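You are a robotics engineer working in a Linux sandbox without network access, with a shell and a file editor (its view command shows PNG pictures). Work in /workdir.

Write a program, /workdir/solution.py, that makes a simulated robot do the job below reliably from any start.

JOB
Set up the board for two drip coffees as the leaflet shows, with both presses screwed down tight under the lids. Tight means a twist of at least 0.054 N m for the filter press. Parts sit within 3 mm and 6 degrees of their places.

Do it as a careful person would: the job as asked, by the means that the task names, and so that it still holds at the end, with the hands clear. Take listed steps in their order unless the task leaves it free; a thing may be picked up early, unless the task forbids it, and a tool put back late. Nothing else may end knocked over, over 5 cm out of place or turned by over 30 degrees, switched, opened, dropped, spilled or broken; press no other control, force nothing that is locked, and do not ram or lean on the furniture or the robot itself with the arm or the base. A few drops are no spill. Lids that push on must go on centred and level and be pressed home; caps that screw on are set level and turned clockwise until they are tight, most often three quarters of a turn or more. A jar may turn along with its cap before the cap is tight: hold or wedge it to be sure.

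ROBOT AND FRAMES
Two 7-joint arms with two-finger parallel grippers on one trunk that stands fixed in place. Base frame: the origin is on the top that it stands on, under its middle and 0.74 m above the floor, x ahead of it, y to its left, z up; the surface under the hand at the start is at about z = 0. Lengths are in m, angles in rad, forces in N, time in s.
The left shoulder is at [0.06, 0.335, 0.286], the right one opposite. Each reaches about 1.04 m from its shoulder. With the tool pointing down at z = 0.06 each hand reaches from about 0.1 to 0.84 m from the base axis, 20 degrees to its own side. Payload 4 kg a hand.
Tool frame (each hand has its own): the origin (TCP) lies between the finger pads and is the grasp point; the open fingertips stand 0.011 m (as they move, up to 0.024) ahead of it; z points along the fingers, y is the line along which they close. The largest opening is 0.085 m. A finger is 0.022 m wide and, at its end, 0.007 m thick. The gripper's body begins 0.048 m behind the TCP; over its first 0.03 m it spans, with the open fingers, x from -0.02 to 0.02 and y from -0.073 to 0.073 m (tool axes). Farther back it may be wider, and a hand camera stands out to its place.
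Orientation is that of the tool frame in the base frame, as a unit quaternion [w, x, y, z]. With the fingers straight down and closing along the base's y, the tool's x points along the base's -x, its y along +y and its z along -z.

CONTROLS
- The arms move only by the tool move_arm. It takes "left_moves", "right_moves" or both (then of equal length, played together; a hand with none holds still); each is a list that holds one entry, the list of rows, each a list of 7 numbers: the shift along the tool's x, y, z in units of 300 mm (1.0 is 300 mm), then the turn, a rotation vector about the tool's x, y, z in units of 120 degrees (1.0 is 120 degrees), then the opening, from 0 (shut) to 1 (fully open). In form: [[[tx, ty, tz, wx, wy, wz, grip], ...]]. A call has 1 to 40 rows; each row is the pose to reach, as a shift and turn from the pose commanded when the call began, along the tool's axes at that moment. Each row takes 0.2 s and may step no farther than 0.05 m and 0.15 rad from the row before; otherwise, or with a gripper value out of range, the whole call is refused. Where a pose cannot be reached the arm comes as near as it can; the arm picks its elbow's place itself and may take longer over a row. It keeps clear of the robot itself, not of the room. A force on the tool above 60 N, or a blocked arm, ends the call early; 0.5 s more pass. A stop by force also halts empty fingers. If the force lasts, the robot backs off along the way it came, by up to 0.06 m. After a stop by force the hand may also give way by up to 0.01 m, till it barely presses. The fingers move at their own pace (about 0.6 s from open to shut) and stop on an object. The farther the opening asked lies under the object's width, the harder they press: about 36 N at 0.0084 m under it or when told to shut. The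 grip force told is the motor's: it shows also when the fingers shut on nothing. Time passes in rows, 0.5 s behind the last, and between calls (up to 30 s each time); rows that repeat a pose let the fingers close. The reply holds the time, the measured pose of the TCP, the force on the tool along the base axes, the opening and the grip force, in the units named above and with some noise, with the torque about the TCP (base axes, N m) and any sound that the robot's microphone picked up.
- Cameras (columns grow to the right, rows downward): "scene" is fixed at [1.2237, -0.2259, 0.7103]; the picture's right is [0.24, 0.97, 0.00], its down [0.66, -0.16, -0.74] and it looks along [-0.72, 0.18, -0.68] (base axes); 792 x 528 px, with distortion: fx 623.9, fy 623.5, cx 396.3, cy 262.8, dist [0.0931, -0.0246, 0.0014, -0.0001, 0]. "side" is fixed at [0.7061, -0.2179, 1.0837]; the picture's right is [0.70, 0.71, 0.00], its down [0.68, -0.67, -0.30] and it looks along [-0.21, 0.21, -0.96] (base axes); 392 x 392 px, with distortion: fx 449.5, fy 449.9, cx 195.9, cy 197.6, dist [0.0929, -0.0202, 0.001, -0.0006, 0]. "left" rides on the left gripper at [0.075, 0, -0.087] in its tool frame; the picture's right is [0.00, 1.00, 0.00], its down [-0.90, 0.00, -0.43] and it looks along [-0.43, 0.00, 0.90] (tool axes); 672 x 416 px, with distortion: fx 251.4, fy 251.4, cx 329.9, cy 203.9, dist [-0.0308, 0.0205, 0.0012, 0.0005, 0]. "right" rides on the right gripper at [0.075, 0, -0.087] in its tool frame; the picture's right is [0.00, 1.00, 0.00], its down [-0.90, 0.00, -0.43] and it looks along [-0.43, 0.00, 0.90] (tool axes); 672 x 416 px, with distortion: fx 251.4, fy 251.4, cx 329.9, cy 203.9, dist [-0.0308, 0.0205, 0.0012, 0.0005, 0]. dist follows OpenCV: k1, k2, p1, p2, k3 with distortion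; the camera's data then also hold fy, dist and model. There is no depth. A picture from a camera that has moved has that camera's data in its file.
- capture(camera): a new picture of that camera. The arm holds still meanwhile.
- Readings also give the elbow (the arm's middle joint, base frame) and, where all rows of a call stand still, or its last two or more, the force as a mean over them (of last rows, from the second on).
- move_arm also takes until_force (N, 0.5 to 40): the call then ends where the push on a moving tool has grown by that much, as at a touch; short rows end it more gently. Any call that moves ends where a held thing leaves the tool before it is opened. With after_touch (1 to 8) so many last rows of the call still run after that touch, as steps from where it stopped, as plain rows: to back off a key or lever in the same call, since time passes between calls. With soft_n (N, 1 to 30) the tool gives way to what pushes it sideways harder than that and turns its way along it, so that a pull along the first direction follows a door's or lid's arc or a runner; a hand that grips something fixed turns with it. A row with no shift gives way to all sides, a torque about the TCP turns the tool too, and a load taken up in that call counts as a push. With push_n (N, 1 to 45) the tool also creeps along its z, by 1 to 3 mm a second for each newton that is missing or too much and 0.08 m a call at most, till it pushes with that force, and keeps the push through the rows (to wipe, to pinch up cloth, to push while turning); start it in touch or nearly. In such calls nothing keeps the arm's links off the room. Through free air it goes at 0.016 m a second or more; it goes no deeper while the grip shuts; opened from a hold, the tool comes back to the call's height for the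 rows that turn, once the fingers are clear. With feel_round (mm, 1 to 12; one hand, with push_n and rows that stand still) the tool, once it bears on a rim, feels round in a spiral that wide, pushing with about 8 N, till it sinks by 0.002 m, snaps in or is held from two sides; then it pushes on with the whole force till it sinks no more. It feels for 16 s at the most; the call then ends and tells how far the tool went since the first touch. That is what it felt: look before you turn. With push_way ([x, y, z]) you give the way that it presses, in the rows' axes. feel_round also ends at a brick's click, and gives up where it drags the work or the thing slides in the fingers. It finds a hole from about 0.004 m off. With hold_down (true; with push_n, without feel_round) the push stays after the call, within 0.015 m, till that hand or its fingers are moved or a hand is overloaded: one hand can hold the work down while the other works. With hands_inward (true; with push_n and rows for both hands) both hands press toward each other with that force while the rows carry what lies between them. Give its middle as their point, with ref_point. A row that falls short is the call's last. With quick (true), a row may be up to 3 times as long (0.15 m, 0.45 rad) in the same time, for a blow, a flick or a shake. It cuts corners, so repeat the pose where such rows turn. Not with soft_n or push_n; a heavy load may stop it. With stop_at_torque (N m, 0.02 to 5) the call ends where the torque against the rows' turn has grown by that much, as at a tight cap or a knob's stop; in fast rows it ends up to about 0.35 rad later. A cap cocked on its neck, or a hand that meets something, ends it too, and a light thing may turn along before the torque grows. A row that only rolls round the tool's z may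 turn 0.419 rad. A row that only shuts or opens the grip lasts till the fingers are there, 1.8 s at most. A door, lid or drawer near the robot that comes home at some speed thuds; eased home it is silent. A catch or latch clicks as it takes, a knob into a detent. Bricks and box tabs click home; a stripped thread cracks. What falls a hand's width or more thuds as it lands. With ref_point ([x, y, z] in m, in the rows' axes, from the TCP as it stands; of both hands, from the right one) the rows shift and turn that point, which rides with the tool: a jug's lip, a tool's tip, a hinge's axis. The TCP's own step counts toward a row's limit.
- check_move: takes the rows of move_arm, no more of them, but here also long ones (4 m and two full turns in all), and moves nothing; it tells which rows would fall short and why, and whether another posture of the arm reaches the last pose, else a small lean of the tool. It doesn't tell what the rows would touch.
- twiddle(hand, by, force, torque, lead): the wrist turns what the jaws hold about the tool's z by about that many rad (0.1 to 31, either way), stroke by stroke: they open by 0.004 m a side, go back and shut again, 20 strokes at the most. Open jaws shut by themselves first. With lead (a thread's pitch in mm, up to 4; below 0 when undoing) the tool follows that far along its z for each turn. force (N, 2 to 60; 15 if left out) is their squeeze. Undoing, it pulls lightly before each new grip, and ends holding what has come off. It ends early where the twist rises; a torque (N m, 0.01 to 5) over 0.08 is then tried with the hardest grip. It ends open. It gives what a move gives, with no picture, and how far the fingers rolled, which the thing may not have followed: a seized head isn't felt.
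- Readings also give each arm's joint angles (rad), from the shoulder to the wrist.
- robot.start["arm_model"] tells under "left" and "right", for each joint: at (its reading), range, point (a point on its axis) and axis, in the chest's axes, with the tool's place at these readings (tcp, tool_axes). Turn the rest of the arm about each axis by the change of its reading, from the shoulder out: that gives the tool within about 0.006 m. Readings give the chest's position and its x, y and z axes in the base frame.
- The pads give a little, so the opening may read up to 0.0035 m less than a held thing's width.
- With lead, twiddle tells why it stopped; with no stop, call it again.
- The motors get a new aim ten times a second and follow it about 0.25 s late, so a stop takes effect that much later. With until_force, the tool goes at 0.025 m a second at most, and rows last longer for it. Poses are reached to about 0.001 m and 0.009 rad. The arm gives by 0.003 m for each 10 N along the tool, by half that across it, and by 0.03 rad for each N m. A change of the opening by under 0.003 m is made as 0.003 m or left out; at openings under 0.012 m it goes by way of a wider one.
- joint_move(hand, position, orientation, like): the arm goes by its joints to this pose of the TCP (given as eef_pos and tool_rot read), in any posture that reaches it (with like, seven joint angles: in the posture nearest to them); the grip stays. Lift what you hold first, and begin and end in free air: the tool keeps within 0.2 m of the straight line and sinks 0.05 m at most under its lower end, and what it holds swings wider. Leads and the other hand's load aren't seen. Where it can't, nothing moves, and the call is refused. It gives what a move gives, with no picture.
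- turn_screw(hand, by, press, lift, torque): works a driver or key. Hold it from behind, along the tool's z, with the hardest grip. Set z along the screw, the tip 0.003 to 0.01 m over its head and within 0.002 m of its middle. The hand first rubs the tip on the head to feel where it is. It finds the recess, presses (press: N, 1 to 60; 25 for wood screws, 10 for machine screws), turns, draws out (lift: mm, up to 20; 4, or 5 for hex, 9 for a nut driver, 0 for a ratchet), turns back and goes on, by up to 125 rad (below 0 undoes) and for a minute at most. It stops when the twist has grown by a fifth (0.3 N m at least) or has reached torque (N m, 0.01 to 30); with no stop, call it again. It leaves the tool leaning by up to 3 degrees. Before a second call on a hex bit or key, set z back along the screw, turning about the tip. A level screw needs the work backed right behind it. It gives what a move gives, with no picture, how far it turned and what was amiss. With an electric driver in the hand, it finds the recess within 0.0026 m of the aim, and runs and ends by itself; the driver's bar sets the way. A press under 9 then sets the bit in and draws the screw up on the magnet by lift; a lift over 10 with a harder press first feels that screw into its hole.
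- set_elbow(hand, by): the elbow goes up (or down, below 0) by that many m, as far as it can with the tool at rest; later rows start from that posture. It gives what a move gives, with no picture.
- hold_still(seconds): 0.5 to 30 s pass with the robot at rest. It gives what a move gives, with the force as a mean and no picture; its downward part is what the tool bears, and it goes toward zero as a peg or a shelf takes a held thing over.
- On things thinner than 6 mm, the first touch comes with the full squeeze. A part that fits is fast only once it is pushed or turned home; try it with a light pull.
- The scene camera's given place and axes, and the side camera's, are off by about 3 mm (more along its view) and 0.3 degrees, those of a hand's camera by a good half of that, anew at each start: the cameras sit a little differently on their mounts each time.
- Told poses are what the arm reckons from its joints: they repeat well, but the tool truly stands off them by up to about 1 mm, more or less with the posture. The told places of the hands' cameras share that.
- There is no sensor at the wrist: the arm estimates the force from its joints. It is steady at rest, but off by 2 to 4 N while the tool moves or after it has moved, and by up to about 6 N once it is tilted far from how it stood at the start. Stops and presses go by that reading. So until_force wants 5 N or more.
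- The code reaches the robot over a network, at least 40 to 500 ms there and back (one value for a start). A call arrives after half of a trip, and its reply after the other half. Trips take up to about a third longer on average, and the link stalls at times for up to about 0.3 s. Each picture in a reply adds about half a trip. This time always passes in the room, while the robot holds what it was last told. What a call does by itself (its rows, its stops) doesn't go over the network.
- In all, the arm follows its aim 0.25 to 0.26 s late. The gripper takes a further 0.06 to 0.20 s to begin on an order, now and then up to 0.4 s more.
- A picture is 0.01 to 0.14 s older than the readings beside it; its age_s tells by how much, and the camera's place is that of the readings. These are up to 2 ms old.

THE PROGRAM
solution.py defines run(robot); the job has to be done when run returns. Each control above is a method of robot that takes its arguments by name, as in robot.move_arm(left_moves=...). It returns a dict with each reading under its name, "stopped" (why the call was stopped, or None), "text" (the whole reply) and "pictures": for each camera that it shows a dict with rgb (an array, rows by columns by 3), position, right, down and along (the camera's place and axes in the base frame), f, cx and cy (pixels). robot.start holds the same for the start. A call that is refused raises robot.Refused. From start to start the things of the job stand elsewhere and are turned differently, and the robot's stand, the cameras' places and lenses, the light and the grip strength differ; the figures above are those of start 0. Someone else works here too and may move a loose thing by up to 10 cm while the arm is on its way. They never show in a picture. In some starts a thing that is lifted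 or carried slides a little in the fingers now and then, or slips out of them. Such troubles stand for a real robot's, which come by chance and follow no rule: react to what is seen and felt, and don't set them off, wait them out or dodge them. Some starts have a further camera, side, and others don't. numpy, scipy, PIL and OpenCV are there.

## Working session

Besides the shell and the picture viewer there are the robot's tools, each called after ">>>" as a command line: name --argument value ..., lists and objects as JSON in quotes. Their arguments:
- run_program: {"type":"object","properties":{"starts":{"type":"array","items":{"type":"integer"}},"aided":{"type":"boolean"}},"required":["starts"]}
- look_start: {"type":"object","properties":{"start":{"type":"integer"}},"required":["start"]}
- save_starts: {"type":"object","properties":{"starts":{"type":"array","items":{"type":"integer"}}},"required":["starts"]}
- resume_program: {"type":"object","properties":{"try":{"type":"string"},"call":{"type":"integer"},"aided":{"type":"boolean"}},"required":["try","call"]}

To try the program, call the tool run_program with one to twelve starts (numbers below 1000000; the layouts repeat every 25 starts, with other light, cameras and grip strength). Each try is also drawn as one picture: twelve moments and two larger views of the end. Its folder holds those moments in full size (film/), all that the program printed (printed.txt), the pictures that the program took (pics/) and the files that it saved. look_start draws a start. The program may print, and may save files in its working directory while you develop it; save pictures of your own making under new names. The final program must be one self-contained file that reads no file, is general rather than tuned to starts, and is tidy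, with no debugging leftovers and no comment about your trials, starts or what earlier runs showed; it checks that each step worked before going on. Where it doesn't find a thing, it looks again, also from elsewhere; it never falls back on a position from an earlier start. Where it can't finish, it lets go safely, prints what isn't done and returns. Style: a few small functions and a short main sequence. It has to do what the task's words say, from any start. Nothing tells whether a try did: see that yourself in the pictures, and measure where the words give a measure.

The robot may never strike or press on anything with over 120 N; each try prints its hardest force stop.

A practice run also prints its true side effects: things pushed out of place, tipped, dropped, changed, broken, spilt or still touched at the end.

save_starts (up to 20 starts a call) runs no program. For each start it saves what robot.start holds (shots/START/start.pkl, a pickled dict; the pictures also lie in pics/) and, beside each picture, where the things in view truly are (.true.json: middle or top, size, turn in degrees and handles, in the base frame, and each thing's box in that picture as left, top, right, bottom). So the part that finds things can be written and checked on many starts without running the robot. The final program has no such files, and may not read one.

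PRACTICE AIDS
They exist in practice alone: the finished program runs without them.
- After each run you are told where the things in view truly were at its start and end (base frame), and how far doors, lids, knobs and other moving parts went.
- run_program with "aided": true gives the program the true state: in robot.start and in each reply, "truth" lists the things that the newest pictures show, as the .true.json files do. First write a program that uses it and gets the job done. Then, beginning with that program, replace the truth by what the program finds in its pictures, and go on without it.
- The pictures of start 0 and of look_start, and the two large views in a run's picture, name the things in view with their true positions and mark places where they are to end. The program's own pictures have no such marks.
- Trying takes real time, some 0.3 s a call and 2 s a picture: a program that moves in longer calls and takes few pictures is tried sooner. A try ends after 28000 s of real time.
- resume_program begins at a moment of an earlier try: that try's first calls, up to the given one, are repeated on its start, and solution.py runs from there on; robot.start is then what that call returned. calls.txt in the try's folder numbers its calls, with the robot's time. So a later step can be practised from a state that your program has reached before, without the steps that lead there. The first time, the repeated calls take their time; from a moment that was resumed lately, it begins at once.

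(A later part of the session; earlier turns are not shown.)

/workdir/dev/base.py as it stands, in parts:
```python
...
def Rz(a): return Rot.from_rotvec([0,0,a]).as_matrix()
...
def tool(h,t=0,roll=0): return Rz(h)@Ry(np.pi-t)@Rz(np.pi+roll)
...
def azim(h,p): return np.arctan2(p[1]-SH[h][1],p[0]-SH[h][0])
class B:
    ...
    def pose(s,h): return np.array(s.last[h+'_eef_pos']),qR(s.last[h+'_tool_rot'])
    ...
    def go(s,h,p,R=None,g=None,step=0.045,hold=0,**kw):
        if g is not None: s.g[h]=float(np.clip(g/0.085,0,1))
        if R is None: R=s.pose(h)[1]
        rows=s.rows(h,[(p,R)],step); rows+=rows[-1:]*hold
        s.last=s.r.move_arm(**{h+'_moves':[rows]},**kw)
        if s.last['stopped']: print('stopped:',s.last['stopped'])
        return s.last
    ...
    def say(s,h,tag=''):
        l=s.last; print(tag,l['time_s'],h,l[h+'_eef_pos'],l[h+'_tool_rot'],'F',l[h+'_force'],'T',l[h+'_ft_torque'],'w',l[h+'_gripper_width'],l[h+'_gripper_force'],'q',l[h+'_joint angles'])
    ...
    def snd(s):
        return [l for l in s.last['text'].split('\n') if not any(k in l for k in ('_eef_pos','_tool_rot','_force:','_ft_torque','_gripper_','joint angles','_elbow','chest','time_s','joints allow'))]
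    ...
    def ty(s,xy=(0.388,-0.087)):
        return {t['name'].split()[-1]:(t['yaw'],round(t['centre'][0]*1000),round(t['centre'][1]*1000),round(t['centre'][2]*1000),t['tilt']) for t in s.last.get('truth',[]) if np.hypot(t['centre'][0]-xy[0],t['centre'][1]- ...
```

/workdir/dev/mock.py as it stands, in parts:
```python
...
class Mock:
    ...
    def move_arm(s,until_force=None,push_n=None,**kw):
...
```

```bash
cd /workdir && cat dev/mock.py dev/base.py dev/vis.py dev/lg.py lay.py; ls runs; ls runs/019_start0 | head; cat runs/019_start0/printed.txt | head -120
```

```text
import sys,pickle,numpy as np,importlib.util,time
sys.path.insert(0,'/workdir')
from lay import truth
from scipy.spatial.transform import Rotation as Rot
def load(path='/workdir/solution.py'):
    sp=importlib.util.spec_from_file_location('sol',path); m=importlib.util.module_from_spec(sp); sp.loader.exec_module(m); return m
class Mock:
    class Refused(Exception): pass
    def __init__(s,i,S,jit=None):
        s.S=S; s.st=pickle.load(open(f'/workdir/shots/{i}/start.pkl','rb')); s.T=[dict(t) for t in truth(i)]
        for t in s.T: t['centre']=list(t['centre']); t['foot_top_z']=list(t['foot_top_z'])
        s.p={h:np.array(s.st[h+'_eef_pos']) for h in('left','right')}
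        s.R={h:Rot.from_quat(np.roll(s.st[h+'_tool_rot'],-1)) for h in s.p}; s.w={h:0.085 for h in s.p}; s.held={h:None for h in s.p}; s.t=0; s.turn=0
        s.start={**s.st,**s.reply()}; s.start['pictures']=s.st['pictures']
    def reply(s,stopped=None):
        r={'stopped':stopped,'text':'','time_s':round(s.t,1),'truth':s.T,'pictures':{k:{} for k in('left','right','scene','side')}}
        for h in s.p: r.update({h+'_eef_pos':s.p[h].tolist(),h+'_tool_rot':np.roll(s.R[h].as_quat(),1).tolist(),h+'_gripper_width':s.w[h],h+'_gripper_force':36,h+'_force':[0,0,0]})
        return r
    def capture(s,camera): return s.reply()
    def check_move(s,**kw):
        assert len(list(kw.values())[0][0])<=40
        return {'text':''}
    def joint_move(s,hand,position,orientation,like):
        s.p[hand]=np.array(position); s.R[hand]=Rot.from_quat(np.roll(orientation,-1)); s.t+=8; return s.reply()
    def move_arm(s,until_force=None,push_n=None,**kw):
        (k,(rows,)),=kw.items(); h=k[:-6]; rows=np.array(rows,float); assert len(rows)<=40
        z=np.vstack([np.zeros(7),rows]); d=np.diff(z,axis=0)
        assert np.linalg.norm(d[:,:3],axis=1).max()*0.3<=0.0501,('step',np.linalg.norm(d[:,:3],axis=1).max()*0.3)
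        RR=Rot.from_rotvec(z[:,3:6]*np.radians(120)); assert (RR[:-1].inv()*RR[1:]).magnitude().max()<=0.15
        s.worst=max(getattr(s,'worst',0),np.linalg.norm(d[:,3:6],axis=1).max()*np.radians(120))
        s.t+=0.2*len(rows)+0.7
        p0,R0=s.p[h],s.R[h]; p=p0+R0.apply(rows[-1,:3]*0.3); R=R0*RR[-1]; stopped=None
        t=s.held[h]
        if t and until_force: p=p+[0,0,0.004]; stopped='force'
        if push_n: p=p-[0,0,0.0012]
        if t:
            M=R*R0.inv(); c=p+M.apply(np.array(t['centre'])-p0); dz=c[2]-t['centre'][2]; dy=np.degrees(M.as_rotvec()[2])
            t['centre']=c.tolist(); t['foot_top_z']=[v+dz for v in t['foot_top_z']]; t['yaw']+=dy
            if 'press' in t['name'] and t['foot_top_z'][0]<0.112:
                ch=[u for u in s.T if 'chamber' in u['name'] and np.hypot(u['centre'][0]-c[0],u['centre'][1]-c[1])<0.01]
                if ch:
                    free=min(-dy*0.99,1440-t.get('turn',0)) if push_n else 0
                    t['turn']=t.get('turn',0)+free; ch[0]['yaw']+=dy+free
        s.p[h],s.R[h]=p,R; g=rows[-1,6]*0.085
        if g<0.001 and not t:
            c=[u for u in s.T if u['name'].split()[-1] in s.S.KINDS and np.hypot(u['centre'][0]-p[0],u['centre'][1]-p[1])<0.03]
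            u=max(c,key=lambda u:u['foot_top_z'][1]); s.held[h]=u; s.w[h]=s.S.KINDS[u['name'].split()[-1]].width
        elif g>0.001: s.held[h]=None; s.w[h]=g
        return s.reply(stopped)
if __name__=='__main__':
    import io,contextlib,os
    os.chdir('/workdir')
    for i in map(int,sys.argv[1:]):
        S=load(); m=Mock(i,S); ev=[]
        op=S.pick
        def pk(arm,part,tilts=(0.0,)):
            f=part.foot.copy(); op(arm,part,tilts); q=arm.pose()
            if len(tilts)>1: ev.append(f'{part.name}({f[0]:.2f},{f[1]:.2f}):{arm.side[0]}{np.degrees(q[4]):.0f}/{np.degrees(S.wrap(q[3]-arm.azimuth(f))):.0f}')
        S.pick=pk
        orr=S.roll_range
        def rr(a,p): r=orr(a,p); ev.append(f'{a.side[0]}roll{r[1]-r[0]:.1f}'); return r
        S.roll_range=rr
        buf=io.StringIO(); t=time.time()
        try:
            with contextlib.redirect_stdout(buf): S.run(m)
        except Exception as e:
            import traceback; traceback.print_exc()
        print(i,round(m.t),f'{time.time()-t:.0f}s',f'{m.worst:.3f}',' '.join(ev))
        for l in buf.getvalue().split('\n'):
            if 'TROUBLE' in l or 'left out' in l or 'False' in l or len(sys.argv)==2: print('    ',l)
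import numpy as np, cv2, pickle
from scipy.spatial.transform import Rotation as Rot, Slerp
np.set_printoptions(precision=4,suppress=True,linewidth=170)
SH={'left':np.array([0.06,0.33,0.286]),'right':np.array([0.06,-0.33,0.286])}
SG={'left':1,'right':-1}
def Rz(a): return Rot.from_rotvec([0,0,a]).as_matrix()
def Ry(a): return Rot.from_rotvec([0,a,0]).as_matrix()
def qR(q): return Rot.from_quat([q[1],q[2],q[3],q[0]]).as_matrix()
def Rq(R):
    q=Rot.from_matrix(R).as_quat(); return [float(q[3]),float(q[0]),float(q[1]),float(q[2])]
def wrap(a): return (a+np.pi)%(2*np.pi)-np.pi
def tool(h,t=0,roll=0): return Rz(h)@Ry(np.pi-t)@Rz(np.pi+roll)
def posture(h,p,R):
    w=np.array(p)-0.3095*R[:,2]-SH[h]; az=np.arctan2(w[1],w[0]); d=np.linalg.norm(w)
    a,b=0.4208,0.3143
    q4=np.arccos(np.clip((d*d-a*a-b*b)/(2*a*b),-1,1))
    q2=np.arctan2(np.hypot(w[0],w[1]),w[2])-np.arctan2(b*np.sin(q4),a+b*np.cos(q4))
    M=(Rz(az)@Ry(q2+q4)).T@R@Rz(np.pi)
    q6=np.arccos(np.clip(M[2,2],-1,1)); q5=np.arctan2(M[1,2],M[0,2]); q7=np.arctan2(M[2,1],-M[2,0])
    if abs(q5)>np.pi/2: q5,q6,q7=wrap(q5+np.pi),-q6,wrap(q7+np.pi)
    s=SG[h]
    return np.array([-s*az,q2,0,q4,s*q5,q6,s*q7])
def azim(h,p): return np.arctan2(p[1]-SH[h][1],p[0]-SH[h][0])
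class B:
    def __init__(s,robot):
        s.r=robot; s.last=robot.start; s.g={h:min(1,robot.start[h+'_gripper_width']/0.085) if robot.start[h+'_gripper_force']<5 else 0 for h in SH}
    def pose(s,h): return np.array(s.last[h+'_eef_pos']),qR(s.last[h+'_tool_rot'])
    def rows(s,h,way,step=0.045,ang=0.14):
        p0,R0=s.pose(h); pa,Ra=p0,R0; rows=[]
        for p,R in way:
            p=np.array(p,float); w=Rot.from_matrix(Ra.T@R).as_rotvec()
            n=max(1,int(np.ceil(max(np.linalg.norm(p-pa)/step,np.linalg.norm(w)/ang))))
            for k in range(1,n+1):
                pk=pa+(p-pa)*k/n; Rk=Ra@Rot.from_rotvec(w*k/n).as_matrix()
                rows.append([float(v) for v in [*(R0.T@(pk-p0)/0.3),*(Rot.from_matrix(R0.T@Rk).as_rotvec()/np.radians(120)),s.g[h]]])
            pa,Ra=p,R
        return rows
    def go(s,h,p,R=None,g=None,step=0.045,hold=0,**kw):
        if g is not None: s.g[h]=float(np.clip(g/0.085,0,1))
        if R is None: R=s.pose(h)[1]
        rows=s.rows(h,[(p,R)],step); rows+=rows[-1:]*hold
        s.last=s.r.move_arm(**{h+'_moves':[rows]},**kw)
        if s.last['stopped']: print('stopped:',s.last['stopped'])
        return s.last
    def grip(s,h,g):
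        s.g[h]=float(np.clip(g/0.085,0,1))
        s.last=s.r.move_arm(**{h+'_moves':[[[0,0,0,0,0,0,s.g[h]]]]})
        return s.last[h+'_gripper_width'],s.last[h+'_gripper_force']
    def jm(s,h,p,R):
        q=posture(h,p,R)
        s.last=s.r.joint_move(hand=h,position=[float(v) for v in p],orientation=Rq(R),like=[float(v) for v in q])
        print('jm',h,q,s.last[h+'_joint angles'],s.last['stopped'],s.last['time_s'])
    def say(s,h,tag=''):
        l=s.last; print(tag,l['time_s'],h,l[h+'_eef_pos'],l[h+'_tool_rot'],'F',l[h+'_force'],'T',l[h+'_ft_torque'],'w',l[h+'_gripper_width'],l[h+'_gripper_force'],'q',l[h+'_joint angles'])
    def cap(s,c):
        r=s.r.capture(camera=c); return r
    def settle(s,h,p,R=None,n=3):
        if R is None: R=s.pose(h)[1]
        for i in range(n):
            q,Q=s.pose(h)
            e=np.linalg.norm(q-p); a=Rot.from_matrix(Q.T@R).magnitude()
            if e<0.0003 and a<0.003: break
            s.go(h,p,R,hold=1)
    def snd(s):
        return [l for l in s.last['text'].split('\n') if not any(k in l for k in ('_eef_pos','_tool_rot','_force:','_ft_torque','_gripper_','joint angles','_elbow','chest','time_s','joints allow'))]
    def tr(s,xy=(0.388,-0.087)):
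        return ' '.join(f"{t['name'].split()[-1]}:{t['centre']},{t['yaw']},{t['tilt']}" for t in s.last.get('truth',[]) if np.hypot(t['centre'][0]-xy[0],t['centre'][1]-xy[1])<0.03)
    def ty(s,xy=(0.388,-0.087)):
        return {t['name'].split()[-1]:(t['yaw'],round(t['centre'][0]*1000),round(t['centre'][1]*1000),round(t['centre'][2]*1000),t['tilt']) for t in s.last.get('truth',[]) if np.hypot(t['centre'][0]-xy[0],t['centre'][1]-xy[1])<0.03}
import numpy as np, cv2, json, pickle
def load(png):
    c=json.load(open(png[:-4]+'.json'))
    c={k:(np.array(v,float) if isinstance(v,list) else v) for k,v in c.items()}
    c['rgb']=cv2.imread(png)[:,:,::-1].copy(); return c
def project(c,P):
    d=np.asarray(P,float)-c['position']; z=d@c['along']; x=d@c['right']/z; y=d@c['down']/z
    k1,k2,p1,p2,k3=c['dist']; r=x*x+y*y; f=1+r*(k1+r*(k2+r*k3))
    return np.stack([c['cx']+c['f']*(x*f+2*p1*x*y+p2*(r+2*x*x)),c['cy']+c['fy']*(y*f+p1*(r+2*y*y)+2*p2*x*y)],-1)
def side(c,o,ez,sc=8,W=45,z0=-8,z1=80):
    v=o-c['position']; ex=np.cross(v,ez); ex/=np.linalg.norm(ex)
    X,Z=np.meshgrid(np.arange(-W*sc,W*sc)/sc/1000,np.arange(z1*sc,z0*sc,-1)/sc/1000)
    uv=project(c,o+X[...,None]*ex+Z[...,None]*ez).astype(np.float32)
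    im=cv2.remap(c['rgb'],uv[...,0],uv[...,1],cv2.INTER_CUBIC)[:,:,::-1].copy()
    g=im.copy()
    for x in range(-40,41,10): cv2.line(g,((x+W)*sc,0),((x+W)*sc,im.shape[0]),(0,255,255),1); cv2.putText(im,str(x),((x+W)*sc,12),0,0.45,(0,0,255))
    for z in range(0,z1,10): cv2.line(g,(0,(z1-z)*sc),(im.shape[1],(z1-z)*sc),(0,255,255),1); cv2.putText(im,str(z),(0,(z1-z)*sc),0,0.45,(0,0,255))
    return cv2.addWeighted(im,0.7,g,0.3,0)
def ortho(c,xy,z,yaw=0,sc=5,W=60,H=60,grid=10):
    X,Y=np.meshgrid(np.arange(-W*sc,W*sc)/sc/1000,np.arange(H*sc,-H*sc,-1)/sc/1000)
    cs,sn=np.cos(yaw),np.sin(yaw)
    uv=project(c,np.stack([xy[0]+cs*X-sn*Y,xy[1]+sn*X+cs*Y,np.full_like(X,z)],-1)).astype(np.float32)
    im=cv2.remap(c['rgb'],uv[...,0],uv[...,1],cv2.INTER_CUBIC)[:,:,::-1].copy(); g=im.copy()
    if grid:
      for x in range(-W//grid*grid,W+1,grid): cv2.line(g,((x+W)*sc,0),((x+W)*sc,im.shape[0]),(0,255,255),1); cv2.putText(im,str(x),((x+W)*sc,12),0,0.4,(0,0,255))
      for y in range(-H//grid*grid,H+1,grid): cv2.line(g,(0,(H-y)*sc),(im.shape[1],(H-y)*sc),(0,255,255),1); cv2.putText(im,str(y),(0,(H-y)*sc),0,0.4,(0,0,255))
    return cv2.addWeighted(im,0.8,g,0.2,0)
import pickle,sys,numpy as np
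from scipy.spatial.transform import Rotation as Rot
np.set_printoptions(precision=4,suppress=True,linewidth=220)
def heading(q):
    a=Rot.from_quat(np.roll(q,-1)).as_matrix(); h=np.arctan2(a[0,1],-a[1,1]); return np.degrees(h),np.degrees(np.arctan2(a[0,2]*np.cos(h)+a[1,2]*np.sin(h),-a[2,2])),np.degrees(np.arcsin(a[2,1]))
def show(run,a,b,near=0.03):
    L=pickle.load(open(f'/workdir/runs/{run}/log.pkl','rb')); p=None
    for e in L:
        r=e['reply']; tags=' '.join(t.split(':')[0] for t in e['tags'] if t.split(':')[0] not in('<genexpr>','send','move','go','run','install'))[:34]
        if e['side']: p=np.array(r[e['side'][0]+'_eef_pos'])
        if not a<=e['n']<=b: continue
        if e['side']:
            h=e['side'][0]; hd=heading(r[h+'_tool_rot'])
            print(e['n'],r['time_s'],tags,h[0],p,'h%.1f t%.1f r%.1f'%hd,'F',r[h+'_force'],'w',r[h+'_gripper_width'],r[h+'_gripper_force'],'q',np.round(r[h+'_joint angles'],2) if '-q' in sys.argv else r[h+'_joint angles'][2],e['kw'] or '','STOP' if r['stopped'] else '')
        else:
            print(e['n'],'   ',e['name'],tags,' '.join(f"{t['name'].split()[-1]}:{t['centre']},{t['yaw']},{t['tilt']}" for t in r.get('truth',[]) if p is not None and np.hypot(*(np.array(t['centre'][:2])-p[:2]))<near))
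if __name__=='__main__': show(sys.argv[1],int(sys.argv[2]),int(sys.argv[3]))
import json,glob,pickle,numpy as np
def truth(i):
    T={}
    for f in glob.glob(f'shots/{i}/pics/*.true.json'):
        for t in json.load(open(f))['things']:
            T[(t['name'],tuple(t['centre']))]=t
    return list(T.values())
if __name__=='__main__':
  for i in range(40):
    T=truth(i); s=pickle.load(open(f'shots/{i}/start.pkl','rb'))
    print(i,len(T),list(s['pictures']),'scene',s['pictures']['scene']['position'], s['left_eef_pos'],s['right_eef_pos'])
    print('    ',' '.join(f"{t['name'].split()[-1][:5]}({t['centre'][0]:.2f},{t['centre'][1]:.2f}"+(f",{t['yaw']:.0f})" if t['name'].split()[-1] in('board','leaflet') else ')') for t in sorted(T,key=lambda t:t['name'])))
  S={}
  for i in range(40):
    for t in truth(i): S.setdefault(t['name'],set()).add(tuple(t['size']))
  print(S)
003_start0
004_start0
005_start0
006_start0
007_start0
008_start0
009_start0
010_start0
011_start0
012_start0
013_start0
014_start0
015_start0
016_start0
017_start0
018_start0
018_start9
019_start0
019_start9
calls.txt
film
film.png
log.pkl
pics
printed.txt
solution.py
tin 0 True [1. 0.]
glass -1 True [-0.6 -0.6]
glass 1 True [-0.4 -0.4]
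plate -1 True [ 0.4 -0.6]
plate 1 True [-0.4 -0.4]
chamber -1 True [ 0.4 -1.6]
chamber 1 True [-0.4 -0.4]
stroke [160.4   1.  159.4   4.4] [ 0.9  0.2 -1.2] [2.  1.3 0. ]
stroke [160.4   4.4 315.4   4.4] [ 0.2 -0.3 -1.2] [2.1 1.1 0. ]
stroke [160.4   6.4 469.4   6.4] [-0.5  1.1 -1.2] [1.9 1.7 0. ]
stroke [160.4   6.4 623.4   6.4] [ 0.8 -1.  -1.2] [2.3 1.2 0. ]
stroke [160.4   7.4 776.4   7.4] [-0.3  0.8 -1.2] [2.1 1.6 0. ]
stroke [160.4   8.4 928.4   8.4] [-0.1 -0.6 -1.2] [2.1 1.3 0. ]
stroke [ 160.4    9.4 1079.4    9.4] [-0.9  0.4 -1.2] [1.6 1.5 0. ]
stroke [ 160.4   10.4 1229.4   10.4] [ 0.7 -0.8 -1.2] [2.  1.1 0. ]
stroke [ 159.1   11.4 1377.     8. ] [ 0.   0.3 -1.2] [2.  1.2 0. ]
press -1 True [ 0.4 -2.6]
stroke [160.4   2.  158.4   5.4] [ 0.8  0.4 -1.2] [2.1 1.1 0. ]
stroke [160.4   6.4 312.4   6.4] [ 0.3 -0.5 -1.2] [2.3 0.9 0. ]
stroke [160.4   7.4 465.4   7.4] [ 0.5  0.2 -1.2] [2.5 1.  0. ]
stroke [160.4   9.4 616.4   9.4] [ 0.3  0.7 -1.2] [2.7 1.3 0. ]
stroke [160.4  10.4 766.4  10.4] [ 0.3 -0.3 -1.2] [2.8 1.2 0. ]
stroke [160.4  11.4 915.4   8. ] [-0.7 -0.4 -1.2] [2.5 1.  0. ]
press 1 True [-1.4 -1.4]
lid -1 True [ 1.4 -2.6]
lid 1 True [-0.4 -1.4]
sim 1073.1 real 1138 cpu 7 {'joint_move': (2, 12), 'check_move': (56, 12), 'move_arm': (672, 1036), 'capture': (106, 74)}
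```

View /workdir/start0/pics/000_scene.png

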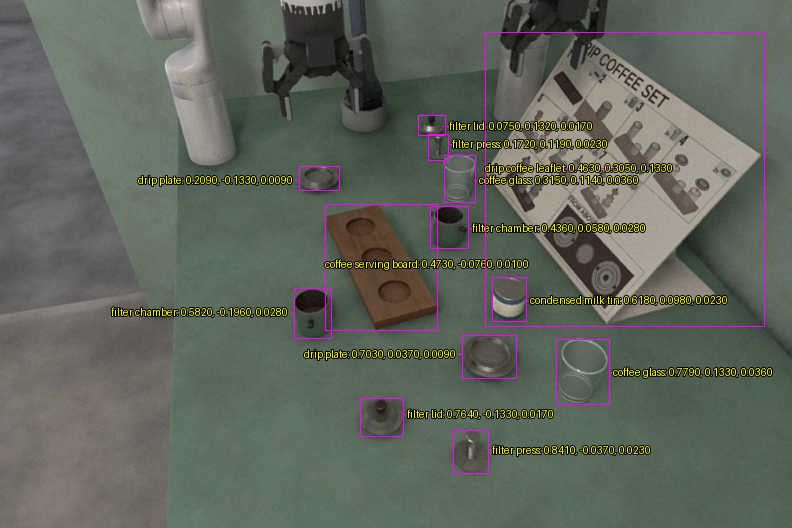

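```bash
cd /workdir && cat dev/base.py > solution.py && cat >> solution.py <<'EOF'
import time
def run(robot):
    b=B(robot); h='right'
    def jm(p,hd=None,t=0):
        R=tool(azim(h,p) if hd is None else hd,t); t0=time.time()
        try:
            b.jm(h,p,R); print('   ok',b.last[h+'_eef_pos'],b.snd(),round(time.time()-t0,1))
        except robot.Refused as e: print('   REFUSED',p,e,round(time.time()-t0,1))
    jm([0.44,-0.14,0.36])
    # either side of the chamber at (0.582,-0.196)
    jm([0.50,-0.30,0.05])
    jm([0.66,-0.25,0.05])
    print(b.ty((0.582,-0.196)))
    jm([0.582,-0.196,0.03],0.2)
    jm([0.66,-0.08,0.04],0.4)
    jm([0.50,-0.30,0.04])
    jm([0.46,0.28,0.10],1.0,0.5)
    jm([0.2,-0.05,0.15])
    jm([0.75,-0.1,0.15])
    jm([0.3,0.02,0.15])
    for k in range(3):
        b.go(h,[0.45,-0.3,0.2],tool(azim(h,[0.45,-0.3]))); b.say(h)
        b.go(h,[0.3,0.02,0.2],tool(azim(h,[0.3,0.02]))); b.say(h)
    t0=time.time(); b.last=robot.set_elbow(hand=h,by=0.3); b.say(h); print(b.snd(),time.time()-t0)
    b.go(h,[0.45,-0.3,0.2],tool(azim(h,[0.45,-0.3]))); b.say(h)
    t0=time.time(); b.last=robot.set_elbow(hand=h,by=0.3); b.say(h); print(b.snd(),time.time()-t0)
    t0=time.time(); b.last=robot.set_elbow(hand=h,by=0.3); b.say(h); print(b.snd(),time.time()-t0)
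EOF
python3 dev/lg.py 019_start0 150 215
```

```text
150 183.3 settle lower l [0.2782 0.0557 0.0778] h-51.6 t10.0 r0.0 F [0.1, 0.8, -3.4] w 0.0572 36.0 q 0.422  
151 186.4 lower set_aside fetch l [0.2775 0.0547 0.0671] h-52.0 t9.5 r0.2 F [0.8, 0.4, -1.5] w 0.0572 35.5 q 0.361 {'until_force': 6} STOP
152 187.6 grip release set_aside fetch l [0.2775 0.0547 0.0671] h-51.9 t9.5 r0.2 F [0.8, 0.3, -2.0] w 0.0792 0.2 q 0.361  
153 189.2 release set_aside l [0.2783 0.0551 0.1577] h-52.0 t9.5 r-0.2 F [1.1, -0.7, -1.3] w 0.0792 0.1 q 0.696  
155 190.1 travel rest l [0.2775 0.0548 0.1794] h-52.1 t9.5 r-0.1 F [0.0, -0.9, -2.1] w 0.0792 0.1 q 0.724  
156 194.8 travel rest l [0.6401 0.3324 0.8654] h0.2 t89.9 r-0.0 F [-2.0, -1.7, -1.9] w 0.0792 0.1 q 1.18  
158 199.9 travel pick r [0.2799 0.0551 0.1795] h60.3 t-0.0 r0.5 F [-0.8, 1.6, 0.4] w 0.0792 0.0 q -0.436  
159 200.9 travel pick r [0.2783 0.054  0.1554] h60.3 t0.3 r-0.2 F [-0.3, 0.7, -0.3] w 0.0792 0.1 q -0.429  
160     capture look pick fetch glass:[0.278, 0.054, 0.036],80.0,0
161 201.9 settle pick r [0.2785 0.0545 0.1555] h60.3 t-0.2 r-0.1 F [0.1, -0.6, 0.0] w 0.0792 0.0 q -0.428  
162 202.7 settle pick r [0.2781 0.0537 0.1553] h60.8 t-0.2 r-0.1 F [-0.2, 0.0, 0.1] w 0.0792 0.1 q -0.429  
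163 203.4 settle pick r [0.2773 0.0542 0.1561] h60.5 t0.1 r0.2 F [-0.7, 0.8, -0.4] w 0.0792 0.0 q -0.426  
164 204.2 settle pick r [0.2785 0.0542 0.1558] h60.5 t0.2 r0.1 F [-0.4, 0.9, 0.3] w 0.0792 0.2 q -0.426  
165 208.4 pick fetch r [0.2777 0.0537 0.0655] h60.5 t0.1 r-0.4 F [0.8, 0.1, 0.3] w 0.0792 0.0 q -0.354 {'until_force': 10} 
166 209.2 settle pick r [0.2779 0.055  0.0657] h59.9 t-0.3 r0.2 F [0.3, -0.4, 0.0] w 0.0792 0.0 q -0.344  
167 210.0 settle pick r [0.2783 0.0533 0.0654] h60.5 t0.2 r0.1 F [0.3, -1.5, 0.6] w 0.0792 0.1 q -0.347  
168 210.8 settle pick r [0.2777 0.0539 0.0657] h60.4 t0.1 r-0.4 F [0.9, 0.0, 0.5] w 0.0792 0.1 q -0.354  
169 211.6 settle pick r [0.2778 0.0549 0.0655] h60.5 t-0.2 r0.3 F [-0.6, 0.5, 0.3] w 0.0792 0.1 q -0.347  
170     capture look pick fetch glass:[0.278, 0.054, 0.036],80.0,0
171 213.4 grip pick fetch r [0.2776 0.0548 0.0654] h60.4 t-0.3 r0.3 F [-0.6, 0.5, 0.0] w 0.0572 36.2 q -0.346  
172     capture look pick fetch glass:[0.278, 0.054, 0.036],80.0,0
173 215.1 pick fetch r [0.2782 0.0535 0.1564] h60.4 t0.2 r-0.3 F [0.3, -0.3, -0.8] w 0.0572 35.9 q -0.424  
175 216.2 travel seat r [0.2788 0.0532 0.2394] h60.5 t0.1 r0.2 F [-0.9, -0.1, -1.6] w 0.0572 36.1 q -0.454  
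176 218.4 travel seat r [ 0.5044 -0.0946  0.2391] h28.1 t-0.1 r-0.1 F [0.8, 0.5, -1.0] w 0.0572 36.0 q -0.239  
177 219.4 travel seat r [ 0.5048 -0.093   0.1676] h27.7 t0.1 r0.2 F [-0.4, 0.1, -0.1] w 0.0572 36.1 q -0.22  
178     capture look seat <module> glass:[0.505, -0.093, 0.138],47.0,0
179 220.5 seat r [ 0.5571 -0.0652  0.1672] h28.2 t-0.2 r-0.2 F [-0.1, -0.5, -1.1] w 0.0572 35.4 q -0.237  
180 221.9 lower seat r [ 0.5575 -0.0654  0.0917] h28.1 t0.1 r0.1 F [-0.4, 0.7, -1.3] w 0.0572 35.8 q -0.213  
181 222.7 settle lower r [ 0.5574 -0.0656  0.0912] h28.1 t0.1 r0.1 F [-0.4, 0.8, -1.4] w 0.0572 35.8 q -0.213  
182 226.3 lower seat r [ 0.5572 -0.0661  0.0778] h27.8 t0.1 r-0.3 F [0.8, -0.1, 0.3] w 0.0572 35.8 q -0.213 {'until_force': 6} STOP
183 227.4 grip release <module> r [ 0.5572 -0.0661  0.0777] h27.8 t-0.0 r-0.4 F [0.8, 0.0, 0.1] w 0.0792 0.1 q -0.213  
184 229.0 release r [ 0.5574 -0.0657  0.1679] h27.8 t0.1 r-0.3 F [-0.2, 0.1, -0.2] w 0.0792 0.1 q -0.229  
185     capture look <module> _run_code glass:[0.557, -0.066, 0.048],47.0,0
187 230.3 travel rest r [ 0.557  -0.0652  0.1797] h27.8 t0.1 r0.5 F [-0.1, -0.3, -0.4] w 0.0792 0.0 q -0.223  
188 234.6 travel rest r [ 0.6399 -0.3321  0.866 ] h-0.1 t89.7 r0.1 F [-1.6, 2.0, -0.9] w 0.0792 0.1 q -0.07  
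190 240.7 travel pick l [ 0.2109 -0.1333  0.1795] h-72.2 t-0.2 r0.1 F [0.4, 0.0, -0.4] w 0.0792 0.1 q 0.675  
191 242.4 travel pick l [ 0.208  -0.1336  0.1181] h-72.2 t0.1 r-0.4 F [0.2, -0.7, -1.5] w 0.0792 0.1 q 0.616  
192     capture look pick fetch plate:[0.209, -0.133, 0.009],119.0,0
193 243.3 settle pick l [ 0.2092 -0.1328  0.1183] h-72.2 t-0.1 r0.1 F [-0.3, -0.1, -0.1] w 0.0792 0.1 q 0.613  
194 244.2 settle pick l [ 0.2093 -0.1328  0.1183] h-72.2 t-0.1 r0.1 F [-0.2, -0.2, -0.1] w 0.0792 0.0 q 0.613  
195 244.9 settle pick l [ 0.2089 -0.1336  0.1196] h-72.2 t-0.1 r0.1 F [0.5, 0.5, -0.8] w 0.0792 0.1 q 0.613  
196 245.7 settle pick l [ 0.209  -0.1327  0.1172] h-72.2 t-0.1 r0.1 F [0.4, 0.6, -1.4] w 0.0792 0.0 q 0.632  
197 249.9 pick fetch l [ 0.2087 -0.1329  0.029 ] h-71.8 t-0.0 r0.2 F [0.3, -0.2, -0.5] w 0.0792 0.1 q 0.538 {'until_force': 10} 
198 250.7 settle pick l [ 0.209  -0.1335  0.0284] h-72.3 t0.2 r-0.3 F [1.2, 0.9, -1.0] w 0.0792 0.0 q 0.538  
199 251.5 settle pick l [ 0.2094 -0.1325  0.0284] h-72.3 t-0.0 r0.2 F [1.1, -0.3, -2.0] w 0.0792 0.1 q 0.532  
200 252.3 settle pick l [ 0.2092 -0.1335  0.0284] h-72.3 t-0.0 r0.2 F [1.0, 0.5, -2.3] w 0.0792 0.1 q 0.534  
201 253.1 settle pick l [ 0.2083 -0.1333  0.0284] h-71.8 t0.4 r-0.3 F [0.8, -0.6, -2.1] w 0.0792 0.0 q 0.539  
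202     capture look pick fetch plate:[0.209, -0.133, 0.009],119.0,0
203 254.9 grip pick fetch l [ 0.2084 -0.1333  0.0285] h-71.8 t0.4 r-0.3 F [1.3, -0.9, -1.8] w 0.0568 35.8 q 0.539  
204     capture look pick fetch plate:[0.209, -0.133, 0.009],119.0,0
205 256.8 pick fetch l [ 0.2093 -0.1326  0.1183] h-72.3 t-0.3 r-0.2 F [0.1, 0.5, -1.7] w 0.0568 35.3 q 0.632  
207 257.9 travel set_aside l [ 0.21   -0.1322  0.1798] h-72.3 t-0.2 r0.5 F [0.3, -0.6, -1.4] w 0.0568 36.0 q 0.654  
208 258.9 travel set_aside l [ 0.1979 -0.0447  0.1807] h-69.6 t-0.5 r-0.3 F [1.0, -1.4, -1.6] w 0.0568 36.1 q 0.721  
209 259.9 travel set_aside l [ 0.1985 -0.0461  0.1175] h-69.6 t-0.5 r0.3 F [1.6, -0.2, -1.0] w 0.0568 35.6 q 0.663  
210     capture look set_aside fetch plate:[0.198, -0.046, 0.098],121.0,1
211 261.6 lower set_aside l [ 0.1982 -0.0444  0.0384] h-69.5 t-0.6 r-0.3 F [1.0, -0.2, -1.0] w 0.0568 35.4 q 0.538  
212 262.4 settle lower l [ 0.1979 -0.0456  0.0395] h-70.0 t-0.8 r0.1 F [-0.7, -0.2, -1.8] w 0.0568 35.6 q 0.534  
213 263.2 settle lower l [ 0.1988 -0.0456  0.0381] h-70.1 t-0.6 r-0.3 F [0.2, -0.9, -2.1] w 0.0568 35.3 q 0.534  
214 264.0 settle lower l [ 0.1979 -0.045   0.0388] h-69.6 t-0.4 r0.4 F [-0.9, 0.9, -1.3] w 0.0568 35.0 q 0.525  
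215 264.8 settle lower l [ 0.198  -0.0451  0.0382] h-69.6 t-0.5 r-0.3 F [-0.4, 0.5, -1.1] w 0.0568 36.1 q 0.536  
```

>>> run_program --starts '[0]' --aided true

```text
start 0: the program ran to its end; ended at 47 s after 20 calls; force stops 0; side effects: none; picture: runs/020_start0/film.png
truly, at the start (base frame, m): coffee serving board middle [0.473, -0.076, 0.01], turned 7.0 degrees; coffee glass middle [0.315, 0.114, 0.036], turned -118.0 degrees; drip plate middle [0.209, -0.133, 0.009], turned 119.0 degrees; filter chamber middle [0.436, 0.058, 0.028], turned 36.0 degrees; filter lid middle [0.075, 0.132, 0.017], turned -52.0 degrees; coffee glass middle [0.779, 0.133, 0.036], turned 116.0 degrees; drip plate middle [0.703, 0.037, 0.009], turned 3.0 degrees; filter chamber middle [0.582, -0.196, 0.028], turned 168.0 degrees; filter lid middle [0.764, -0.133, 0.017], turned -178.0 degrees; condensed milk tin middle [0.618, 0.098, 0.023], turned -72.0 degrees; filter press middle [0.172, 0.119, 0.023], turned 132.0 degrees; filter press middle [0.841, -0.037, 0.023], turned 134.0 degrees; drip coffee leaflet middle [0.463, 0.305, 0.133], turned 6.0 degrees
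truly, at the end (base frame, m): coffee serving board middle [0.473, -0.076, 0.01], turned 7.0 degrees; coffee glass middle [0.315, 0.114, 0.036], turned -118.0 degrees; drip plate middle [0.209, -0.133, 0.009], turned 119.0 degrees; filter chamber middle [0.436, 0.058, 0.028], turned 36.0 degrees; filter lid middle [0.075, 0.132, 0.017], turned -52.0 degrees; coffee glass middle [0.779, 0.133, 0.036], turned 116.0 degrees; drip plate middle [0.703, 0.037, 0.009], turned 3.0 degrees; filter chamber middle [0.462, -0.211, 0.028], turned -126.0 degrees; filter lid middle [0.764, -0.133, 0.017], turned -178.0 degrees; condensed milk tin middle [0.618, 0.098, 0.023], turned -72.0 degrees; filter press middle [0.172, 0.119, 0.023], turned 132.0 degrees; filter press middle [0.841, -0.037, 0.023], turned 134.0 degrees; drip coffee leaflet middle [0.463, 0.305, 0.133], turned 6.0 degrees
ok [0.4995, -0.3002, 0.0401] [] 2.7
   REFUSED [0.46, 0.28, 0.1] it found no way there; nothing moved 0.4
jm right [1.1071 0.2488 0.     2.1635 0.     0.7293 0.    ] [1.073, 0.248, -0.037, 2.166, 0.016, 0.724, -0.017] None 24.1
   ok [0.1992, -0.0499, 0.1498] [] 2.6
   REFUSED [0.75, -0.1, 0.15] it found no way there; nothing moved 0.1
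jm right [ 0.9697  0.4564  0.      1.8216 -0.      0.8635  0.    ] [0.972, 0.457, 0.009, 1.819, -0.007, 0.869, 0.009] None 25.8
   ok [0.3, 0.0197, 0.1499] [] 1.2
 28.4 right [0.4507, -0.2999, 0.1996] [-0.004, 0.999, 0.039, 0.001] F [-0.6, -0.3, 1.2] T [0.11, -0.02, -0.08] w 0.0852 0.1 q [0.319, 0.321, 0.326, 1.859, -0.131, 0.981, 0.143]
 31.3 right [0.3003, 0.0201, 0.1983] [0.003, 0.884, 0.467, 0.0] F [-0.3, 0.0, 0.4] T [0.04, 0.04, -0.1] w 0.0852 0.1 q [0.951, 0.389, -0.028, 1.742, 0.019, 1.014, -0.014]
 33.5 right [0.4494, -0.3015, 0.1995] [-0.004, 0.999, 0.037, 0.001] F [-1.6, -0.2, -0.3] T [0.03, -0.03, -0.03] w 0.0852 0.1 q [0.3, 0.318, 0.305, 1.862, -0.12, 0.979, 0.131]
 35.6 right [0.2986, 0.0213, 0.1983] [0.006, 0.884, 0.468, -0.002] F [-0.4, -0.3, -0.2] T [-0.04, 0.01, 0.08] w 0.0852 0.0 q [0.939, 0.394, -0.052, 1.737, 0.033, 1.019, -0.031]
 38.6 right [0.4492, -0.2997, 0.1972] [-0.005, 0.999, 0.037, -0.003] F [-0.4, 0.2, -0.5] T [-0.02, 0.17, 0.01] w 0.0852 0.0 q [0.318, 0.326, 0.326, 1.861, -0.136, 0.983, 0.143]
 41.5 right [0.3018, 0.019, 0.1983] [0.001, 0.885, 0.465, 0.0] F [0.2, 1.0, 1.0] T [-0.11, 0.18, 0.03] w 0.0852 0.1 q [0.942, 0.387, -0.03, 1.747, 0.016, 1.007, -0.01]
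 42.4 right [0.3017, 0.0191, 0.1985] [0.001, 0.885, 0.465, 0.0] F [0.1, 1.0, 1.0] T [-0.09, 0.17, 0.02] w 0.0852 0.0 q [0.942, 0.387, -0.03, 1.747, 0.016, 1.009, -0.01]
['right hand out of reach, approached as far as the arm can: row 1'] 0.6404507160186768
 45.4 right [0.4491, -0.2987, 0.2013] [0.001, 0.999, 0.039, -0.001] F [-0.2, -0.6, 0.5] T [0.1, -0.04, 0.1] w 0.0852 0.1 q [0.312, 0.316, 0.304, 1.857, -0.11, 0.988, 0.117]
 46.2 right [0.4491, -0.2988, 0.2012] [0.001, 0.999, 0.039, -0.002] F [-0.3, -0.6, 0.6] T [0.1, -0.04, 0.1] w 0.0852 0.0 q [0.311, 0.318, 0.304, 1.855, -0.11, 0.988, 0.117]
['right hand out of reach, approached as far as the arm can: row 1'] 0.9553327560424805
 47.1 right [0.4491, -0.2988, 0.2012] [0.001, 0.999, 0.039, -0.001] F [-0.2, -0.6, 0.6] T [0.12, -0.06, 0.12] w 0.0852 0.1 q [0.311, 0.316, 0.304, 1.855, -0.11, 0.988, 0.117]
['right hand out of reach, approached as far as the arm can: row 1'] 0.6406750679016113
```

```bash
cd /workdir && cat runs/020_start0/printed.txt | head -30; cat runs/020_start0/calls.txt | head -30
```

```text
jm right [0.4636 0.2678 0.     1.374  0.     1.4998 0.    ] [0.421, 0.269, -0.056, 1.372, 0.016, 1.499, -0.014] None 7.8
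   ok [0.4402, -0.14, 0.3599] [] 5.5
jm right [0.0681 0.6669 0.     1.862  0.     0.6126 0.    ] [0.065, 0.667, 0.0, 1.864, -0.002, 0.609, 0.007] None 11.2
   ok [0.5002, -0.3003, 0.0496] [] 2.4
jm right [0.1326 0.9489 0.     1.1996 0.     0.9931 0.    ] [0.131, 0.951, -0.002, 1.194, 0.003, 1.0, 0.002] None 13.7
   ok [0.6598, -0.2492, 0.0498] [] 1.9
{'chamber': (177.0, 586, -192, 28, 0)}
jm right [ 0.2513  0.8542  0.      1.5048  0.      0.7825 -0.0513] [0.244, 0.853, -0.012, 1.504, 0.017, 0.784, -0.068] None 15.2
   ok [0.5816, -0.1955, 0.0302] [] 1.6
jm right [ 0.3948  1.0668  0.      0.9647 -0.      1.1101  0.0052] [0.386, 1.068, -0.021, 0.962, 0.021, 1.114, 0.0] None 17.5
   ok [0.6596, -0.0794, 0.0396] [] 1.8
jm right [0.0681 0.6874 0.     1.8675 0.     0.5867 0.    ] [0.058, 0.688, -0.005, 1.866, 0.002, 0.592, 0.002] None 20.6
   ok [0.4995, -0.3002, 0.0401] [] 2.7
   REFUSED [0.46, 0.28, 0.1] it found no way there; nothing moved 0.4
jm right [1.1071 0.2488 0.     2.1635 0.     0.7293 0.    ] [1.073, 0.248, -0.037, 2.166, 0.016, 0.724, -0.017] None 24.1
   ok [0.1992, -0.0499, 0.1498] [] 2.6
   REFUSED [0.75, -0.1, 0.15] it found no way there; nothing moved 0.1
jm right [ 0.9697  0.4564  0.      1.8216 -0.      0.8635  0.    ] [0.972, 0.457, 0.009, 1.819, -0.007, 0.869, 0.009] None 25.8
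   ok [0.3, 0.0197, 0.1499] [] 1.2
 28.4 right [0.4507, -0.2999, 0.1996] [-0.004, 0.999, 0.039, 0.001] F [-0.6, -0.3, 1.2] T [0.11, -0.02, -0.08] w 0.0852 0.1 q [0.319, 0.321, 0.326, 1.859, -0.131, 0.981, 0.143]
 31.3 right [0.3003, 0.0201, 0.1983] [0.003, 0.884, 0.467, 0.0] F [-0.3, 0.0, 0.4] T [0.04, 0.04, -0.1] w 0.0852 0.1 q [0.951, 0.389, -0.028, 1.742, 0.019, 1.014, -0.014]
 33.5 right [0.4494, -0.3015, 0.1995] [-0.004, 0.999, 0.037, 0.001] F [-1.6, -0.2, -0.3] T [0.03, -0.03, -0.03] w 0.0852 0.1 q [0.3, 0.318, 0.305, 1.862, -0.12, 0.979, 0.131]
 35.6 right [0.2986, 0.0213, 0.1983] [0.006, 0.884, 0.468, -0.002] F [-0.4, -0.3, -0.2] T [-0.04, 0.01, 0.08] w 0.0852 0.0 q [0.939, 0.394, -0.052, 1.737, 0.033, 1.019, -0.031]
 38.6 right [0.4492, -0.2997, 0.1972] [-0.005, 0.999, 0.037, -0.003] F [-0.4, 0.2, -0.5] T [-0.02, 0.17, 0.01] w 0.0852 0.0 q [0.318, 0.326, 0.326, 1.861, -0.136, 0.983, 0.143]
 41.5 right [0.3018, 0.019, 0.1983] [0.001, 0.885, 0.465, 0.0] F [0.2, 1.0, 1.0] T [-0.11, 0.18, 0.03] w 0.0852 0.1 q [0.942, 0.387, -0.03, 1.747, 0.016, 1.007, -0.01]
 42.4 right [0.3017, 0.0191, 0.1985] [0.001, 0.885, 0.465, 0.0] F [0.1, 1.0, 1.0] T [-0.09, 0.17, 0.02] w 0.0852 0.0 q [0.942, 0.387, -0.03, 1.747, 0.016, 1.009, -0.01]
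['right hand out of reach, approached as far as the arm can: row 1'] 0.6404507160186768
 45.4 right [0.4491, -0.2987, 0.2013] [0.001, 0.999, 0.039, -0.001] F [-0.2, -0.6, 0.5] T [0.1, -0.04, 0.1] w 0.0852 0.1 q [0.312, 0.316, 0.304, 1.857, -0.11, 0.988, 0.117]
 46.2 right [0.4491, -0.2988, 0.2012] [0.001, 0.999, 0.039, -0.002] F [-0.3, -0.6, 0.6] T [0.1, -0.04, 0.1] w 0.0852 0.0 q [0.311, 0.318, 0.304, 1.855, -0.11, 0.988, 0.117]
['right hand out of reach, approached as far as the arm can: row 1'] 0.9553327560424805
1 7.8 s joint_move
2 11.2 s joint_move
3 13.7 s joint_move
4 15.2 s joint_move
5 17.5 s joint_move
6 20.6 s joint_move
7 24.1 s joint_move
8 25.8 s joint_move
9 28.4 s move_arm
10 31.3 s move_arm
11 33.5 s move_arm
12 35.6 s move_arm
13 38.6 s move_arm
14 41.5 s move_arm
15 42.4 s set_elbow
16 45.4 s move_arm
17 46.2 s set_elbow
18 47.1 s set_elbow
```

View /workdir/runs/020_start0/film.png

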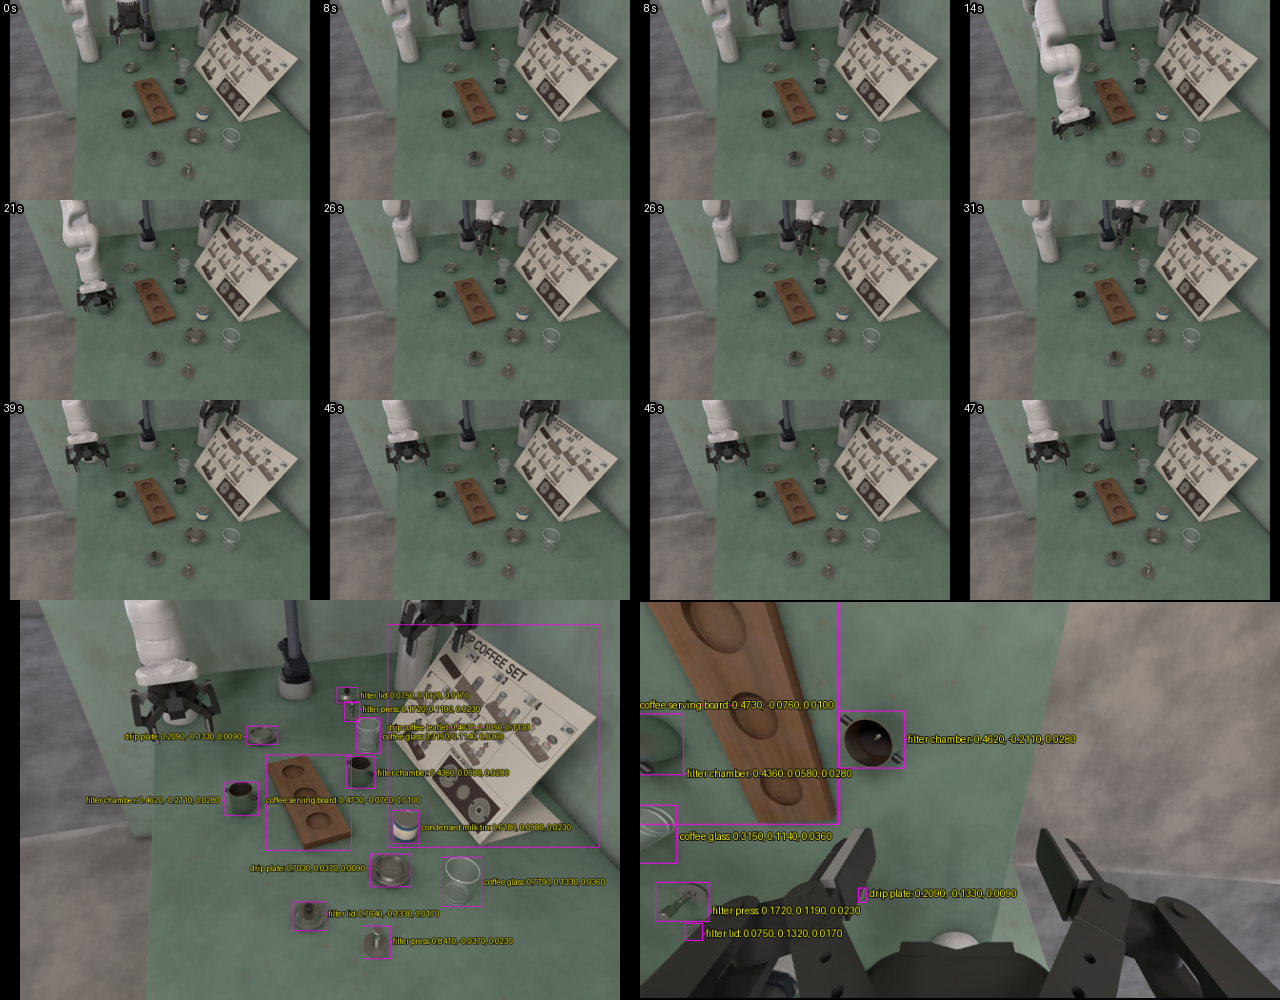

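```bash
cd /workdir && cat dev/base.py > solution.py && cat >> solution.py <<'EOF'
import time
def run(robot):
    b=B(robot); h='right'
    class S: pass
    def jm(p,hd=None,t=0):
        R=tool(azim(h,p) if hd is None else hd,t); b.jm(h,p,R); S.p,S.R=np.array(p,float),R; err('jm')
    def err(tag):
        p,R=b.pose(h); print(tag,b.last['time_s'],'cmd',S.p,'err',((p-S.p)*1000).round(1),np.degrees(Rot.from_matrix(R@S.R.T).as_rotvec()).round(2),b.last[h+'_force'],b.last[h+'_joint angles'],b.last['stopped'] or '')
    def go(p,R=None,step=0.045,hold=0,g=1,**kw):
        p=np.array(p,float); R=S.R if R is None else R; w=Rot.from_matrix(S.R.T@R).as_rotvec()
        n=max(1,int(np.ceil(max(np.linalg.norm(p-S.p)/step,np.linalg.norm(w)/0.14))))
        rows=[[*map(float,S.R.T@(p-S.p)*k/n/0.3),*map(float,w*k/n/np.radians(120)),g] for k in range(1,n+1)]
        b.last=robot.move_arm(**{h+'_moves':[rows+rows[-1:]*hold]},**kw); S.p,S.R=p,R; err('go')
    jm([0.44,-0.14,0.36])
    jm([0.45,-0.28,0.15])
    for k in range(2):
        go([0.3,0.02,0.2],tool(azim(h,[0.3,0.02])))
        go([0.45,-0.28,0.15],tool(azim(h,[0.45,-0.28])))
    b.last=robot.hold_still(seconds=2); err('still')
    for d in [(0,1,0),(1,0,0)]:
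        for s in (1,1,1,1,-1,-1,-1,-1,1,-1):
            go(S.p+np.array(d)*0.0004*s)
    for s in (-1,-1,-1,1,1,-1,-1): go(S.p+np.array([0,0,0.02])*s,step=0.006)
    for s in (-1,-1,1,1,-1,-1): go(S.p+np.array([0,0.0005*s,-0.004]),step=0.001)
    for s in (1,1,-1,-1): go(S.p,Rz(0.01*s)@S.R)
    go(S.p,g=0); go(S.p,g=0)
    p=S.p.copy()
    go([p[0],p[1],0.01],step=0.002,until_force=6,g=0)
    go(S.p,g=0); go(S.p+[0,0,0.02],g=0)
    jm([p[0],p[1],0.028]); 
    go(S.p,hold=10,push_n=15,g=0); go(S.p,g=0); go(S.p+[0,0,0.003],g=0);go(S.p+[0,0,0.003],g=0);go(S.p+[0,0,0.003],g=0); go(S.p+[0,0,0.003],g=0)
    jm([p[0],p[1],0.028]); 
    for k in range(6): go(S.p-[0,0,0.002],g=0)
    go(S.p+[0,0,0.05],g=0)
EOF
```

```text
(no output)
```

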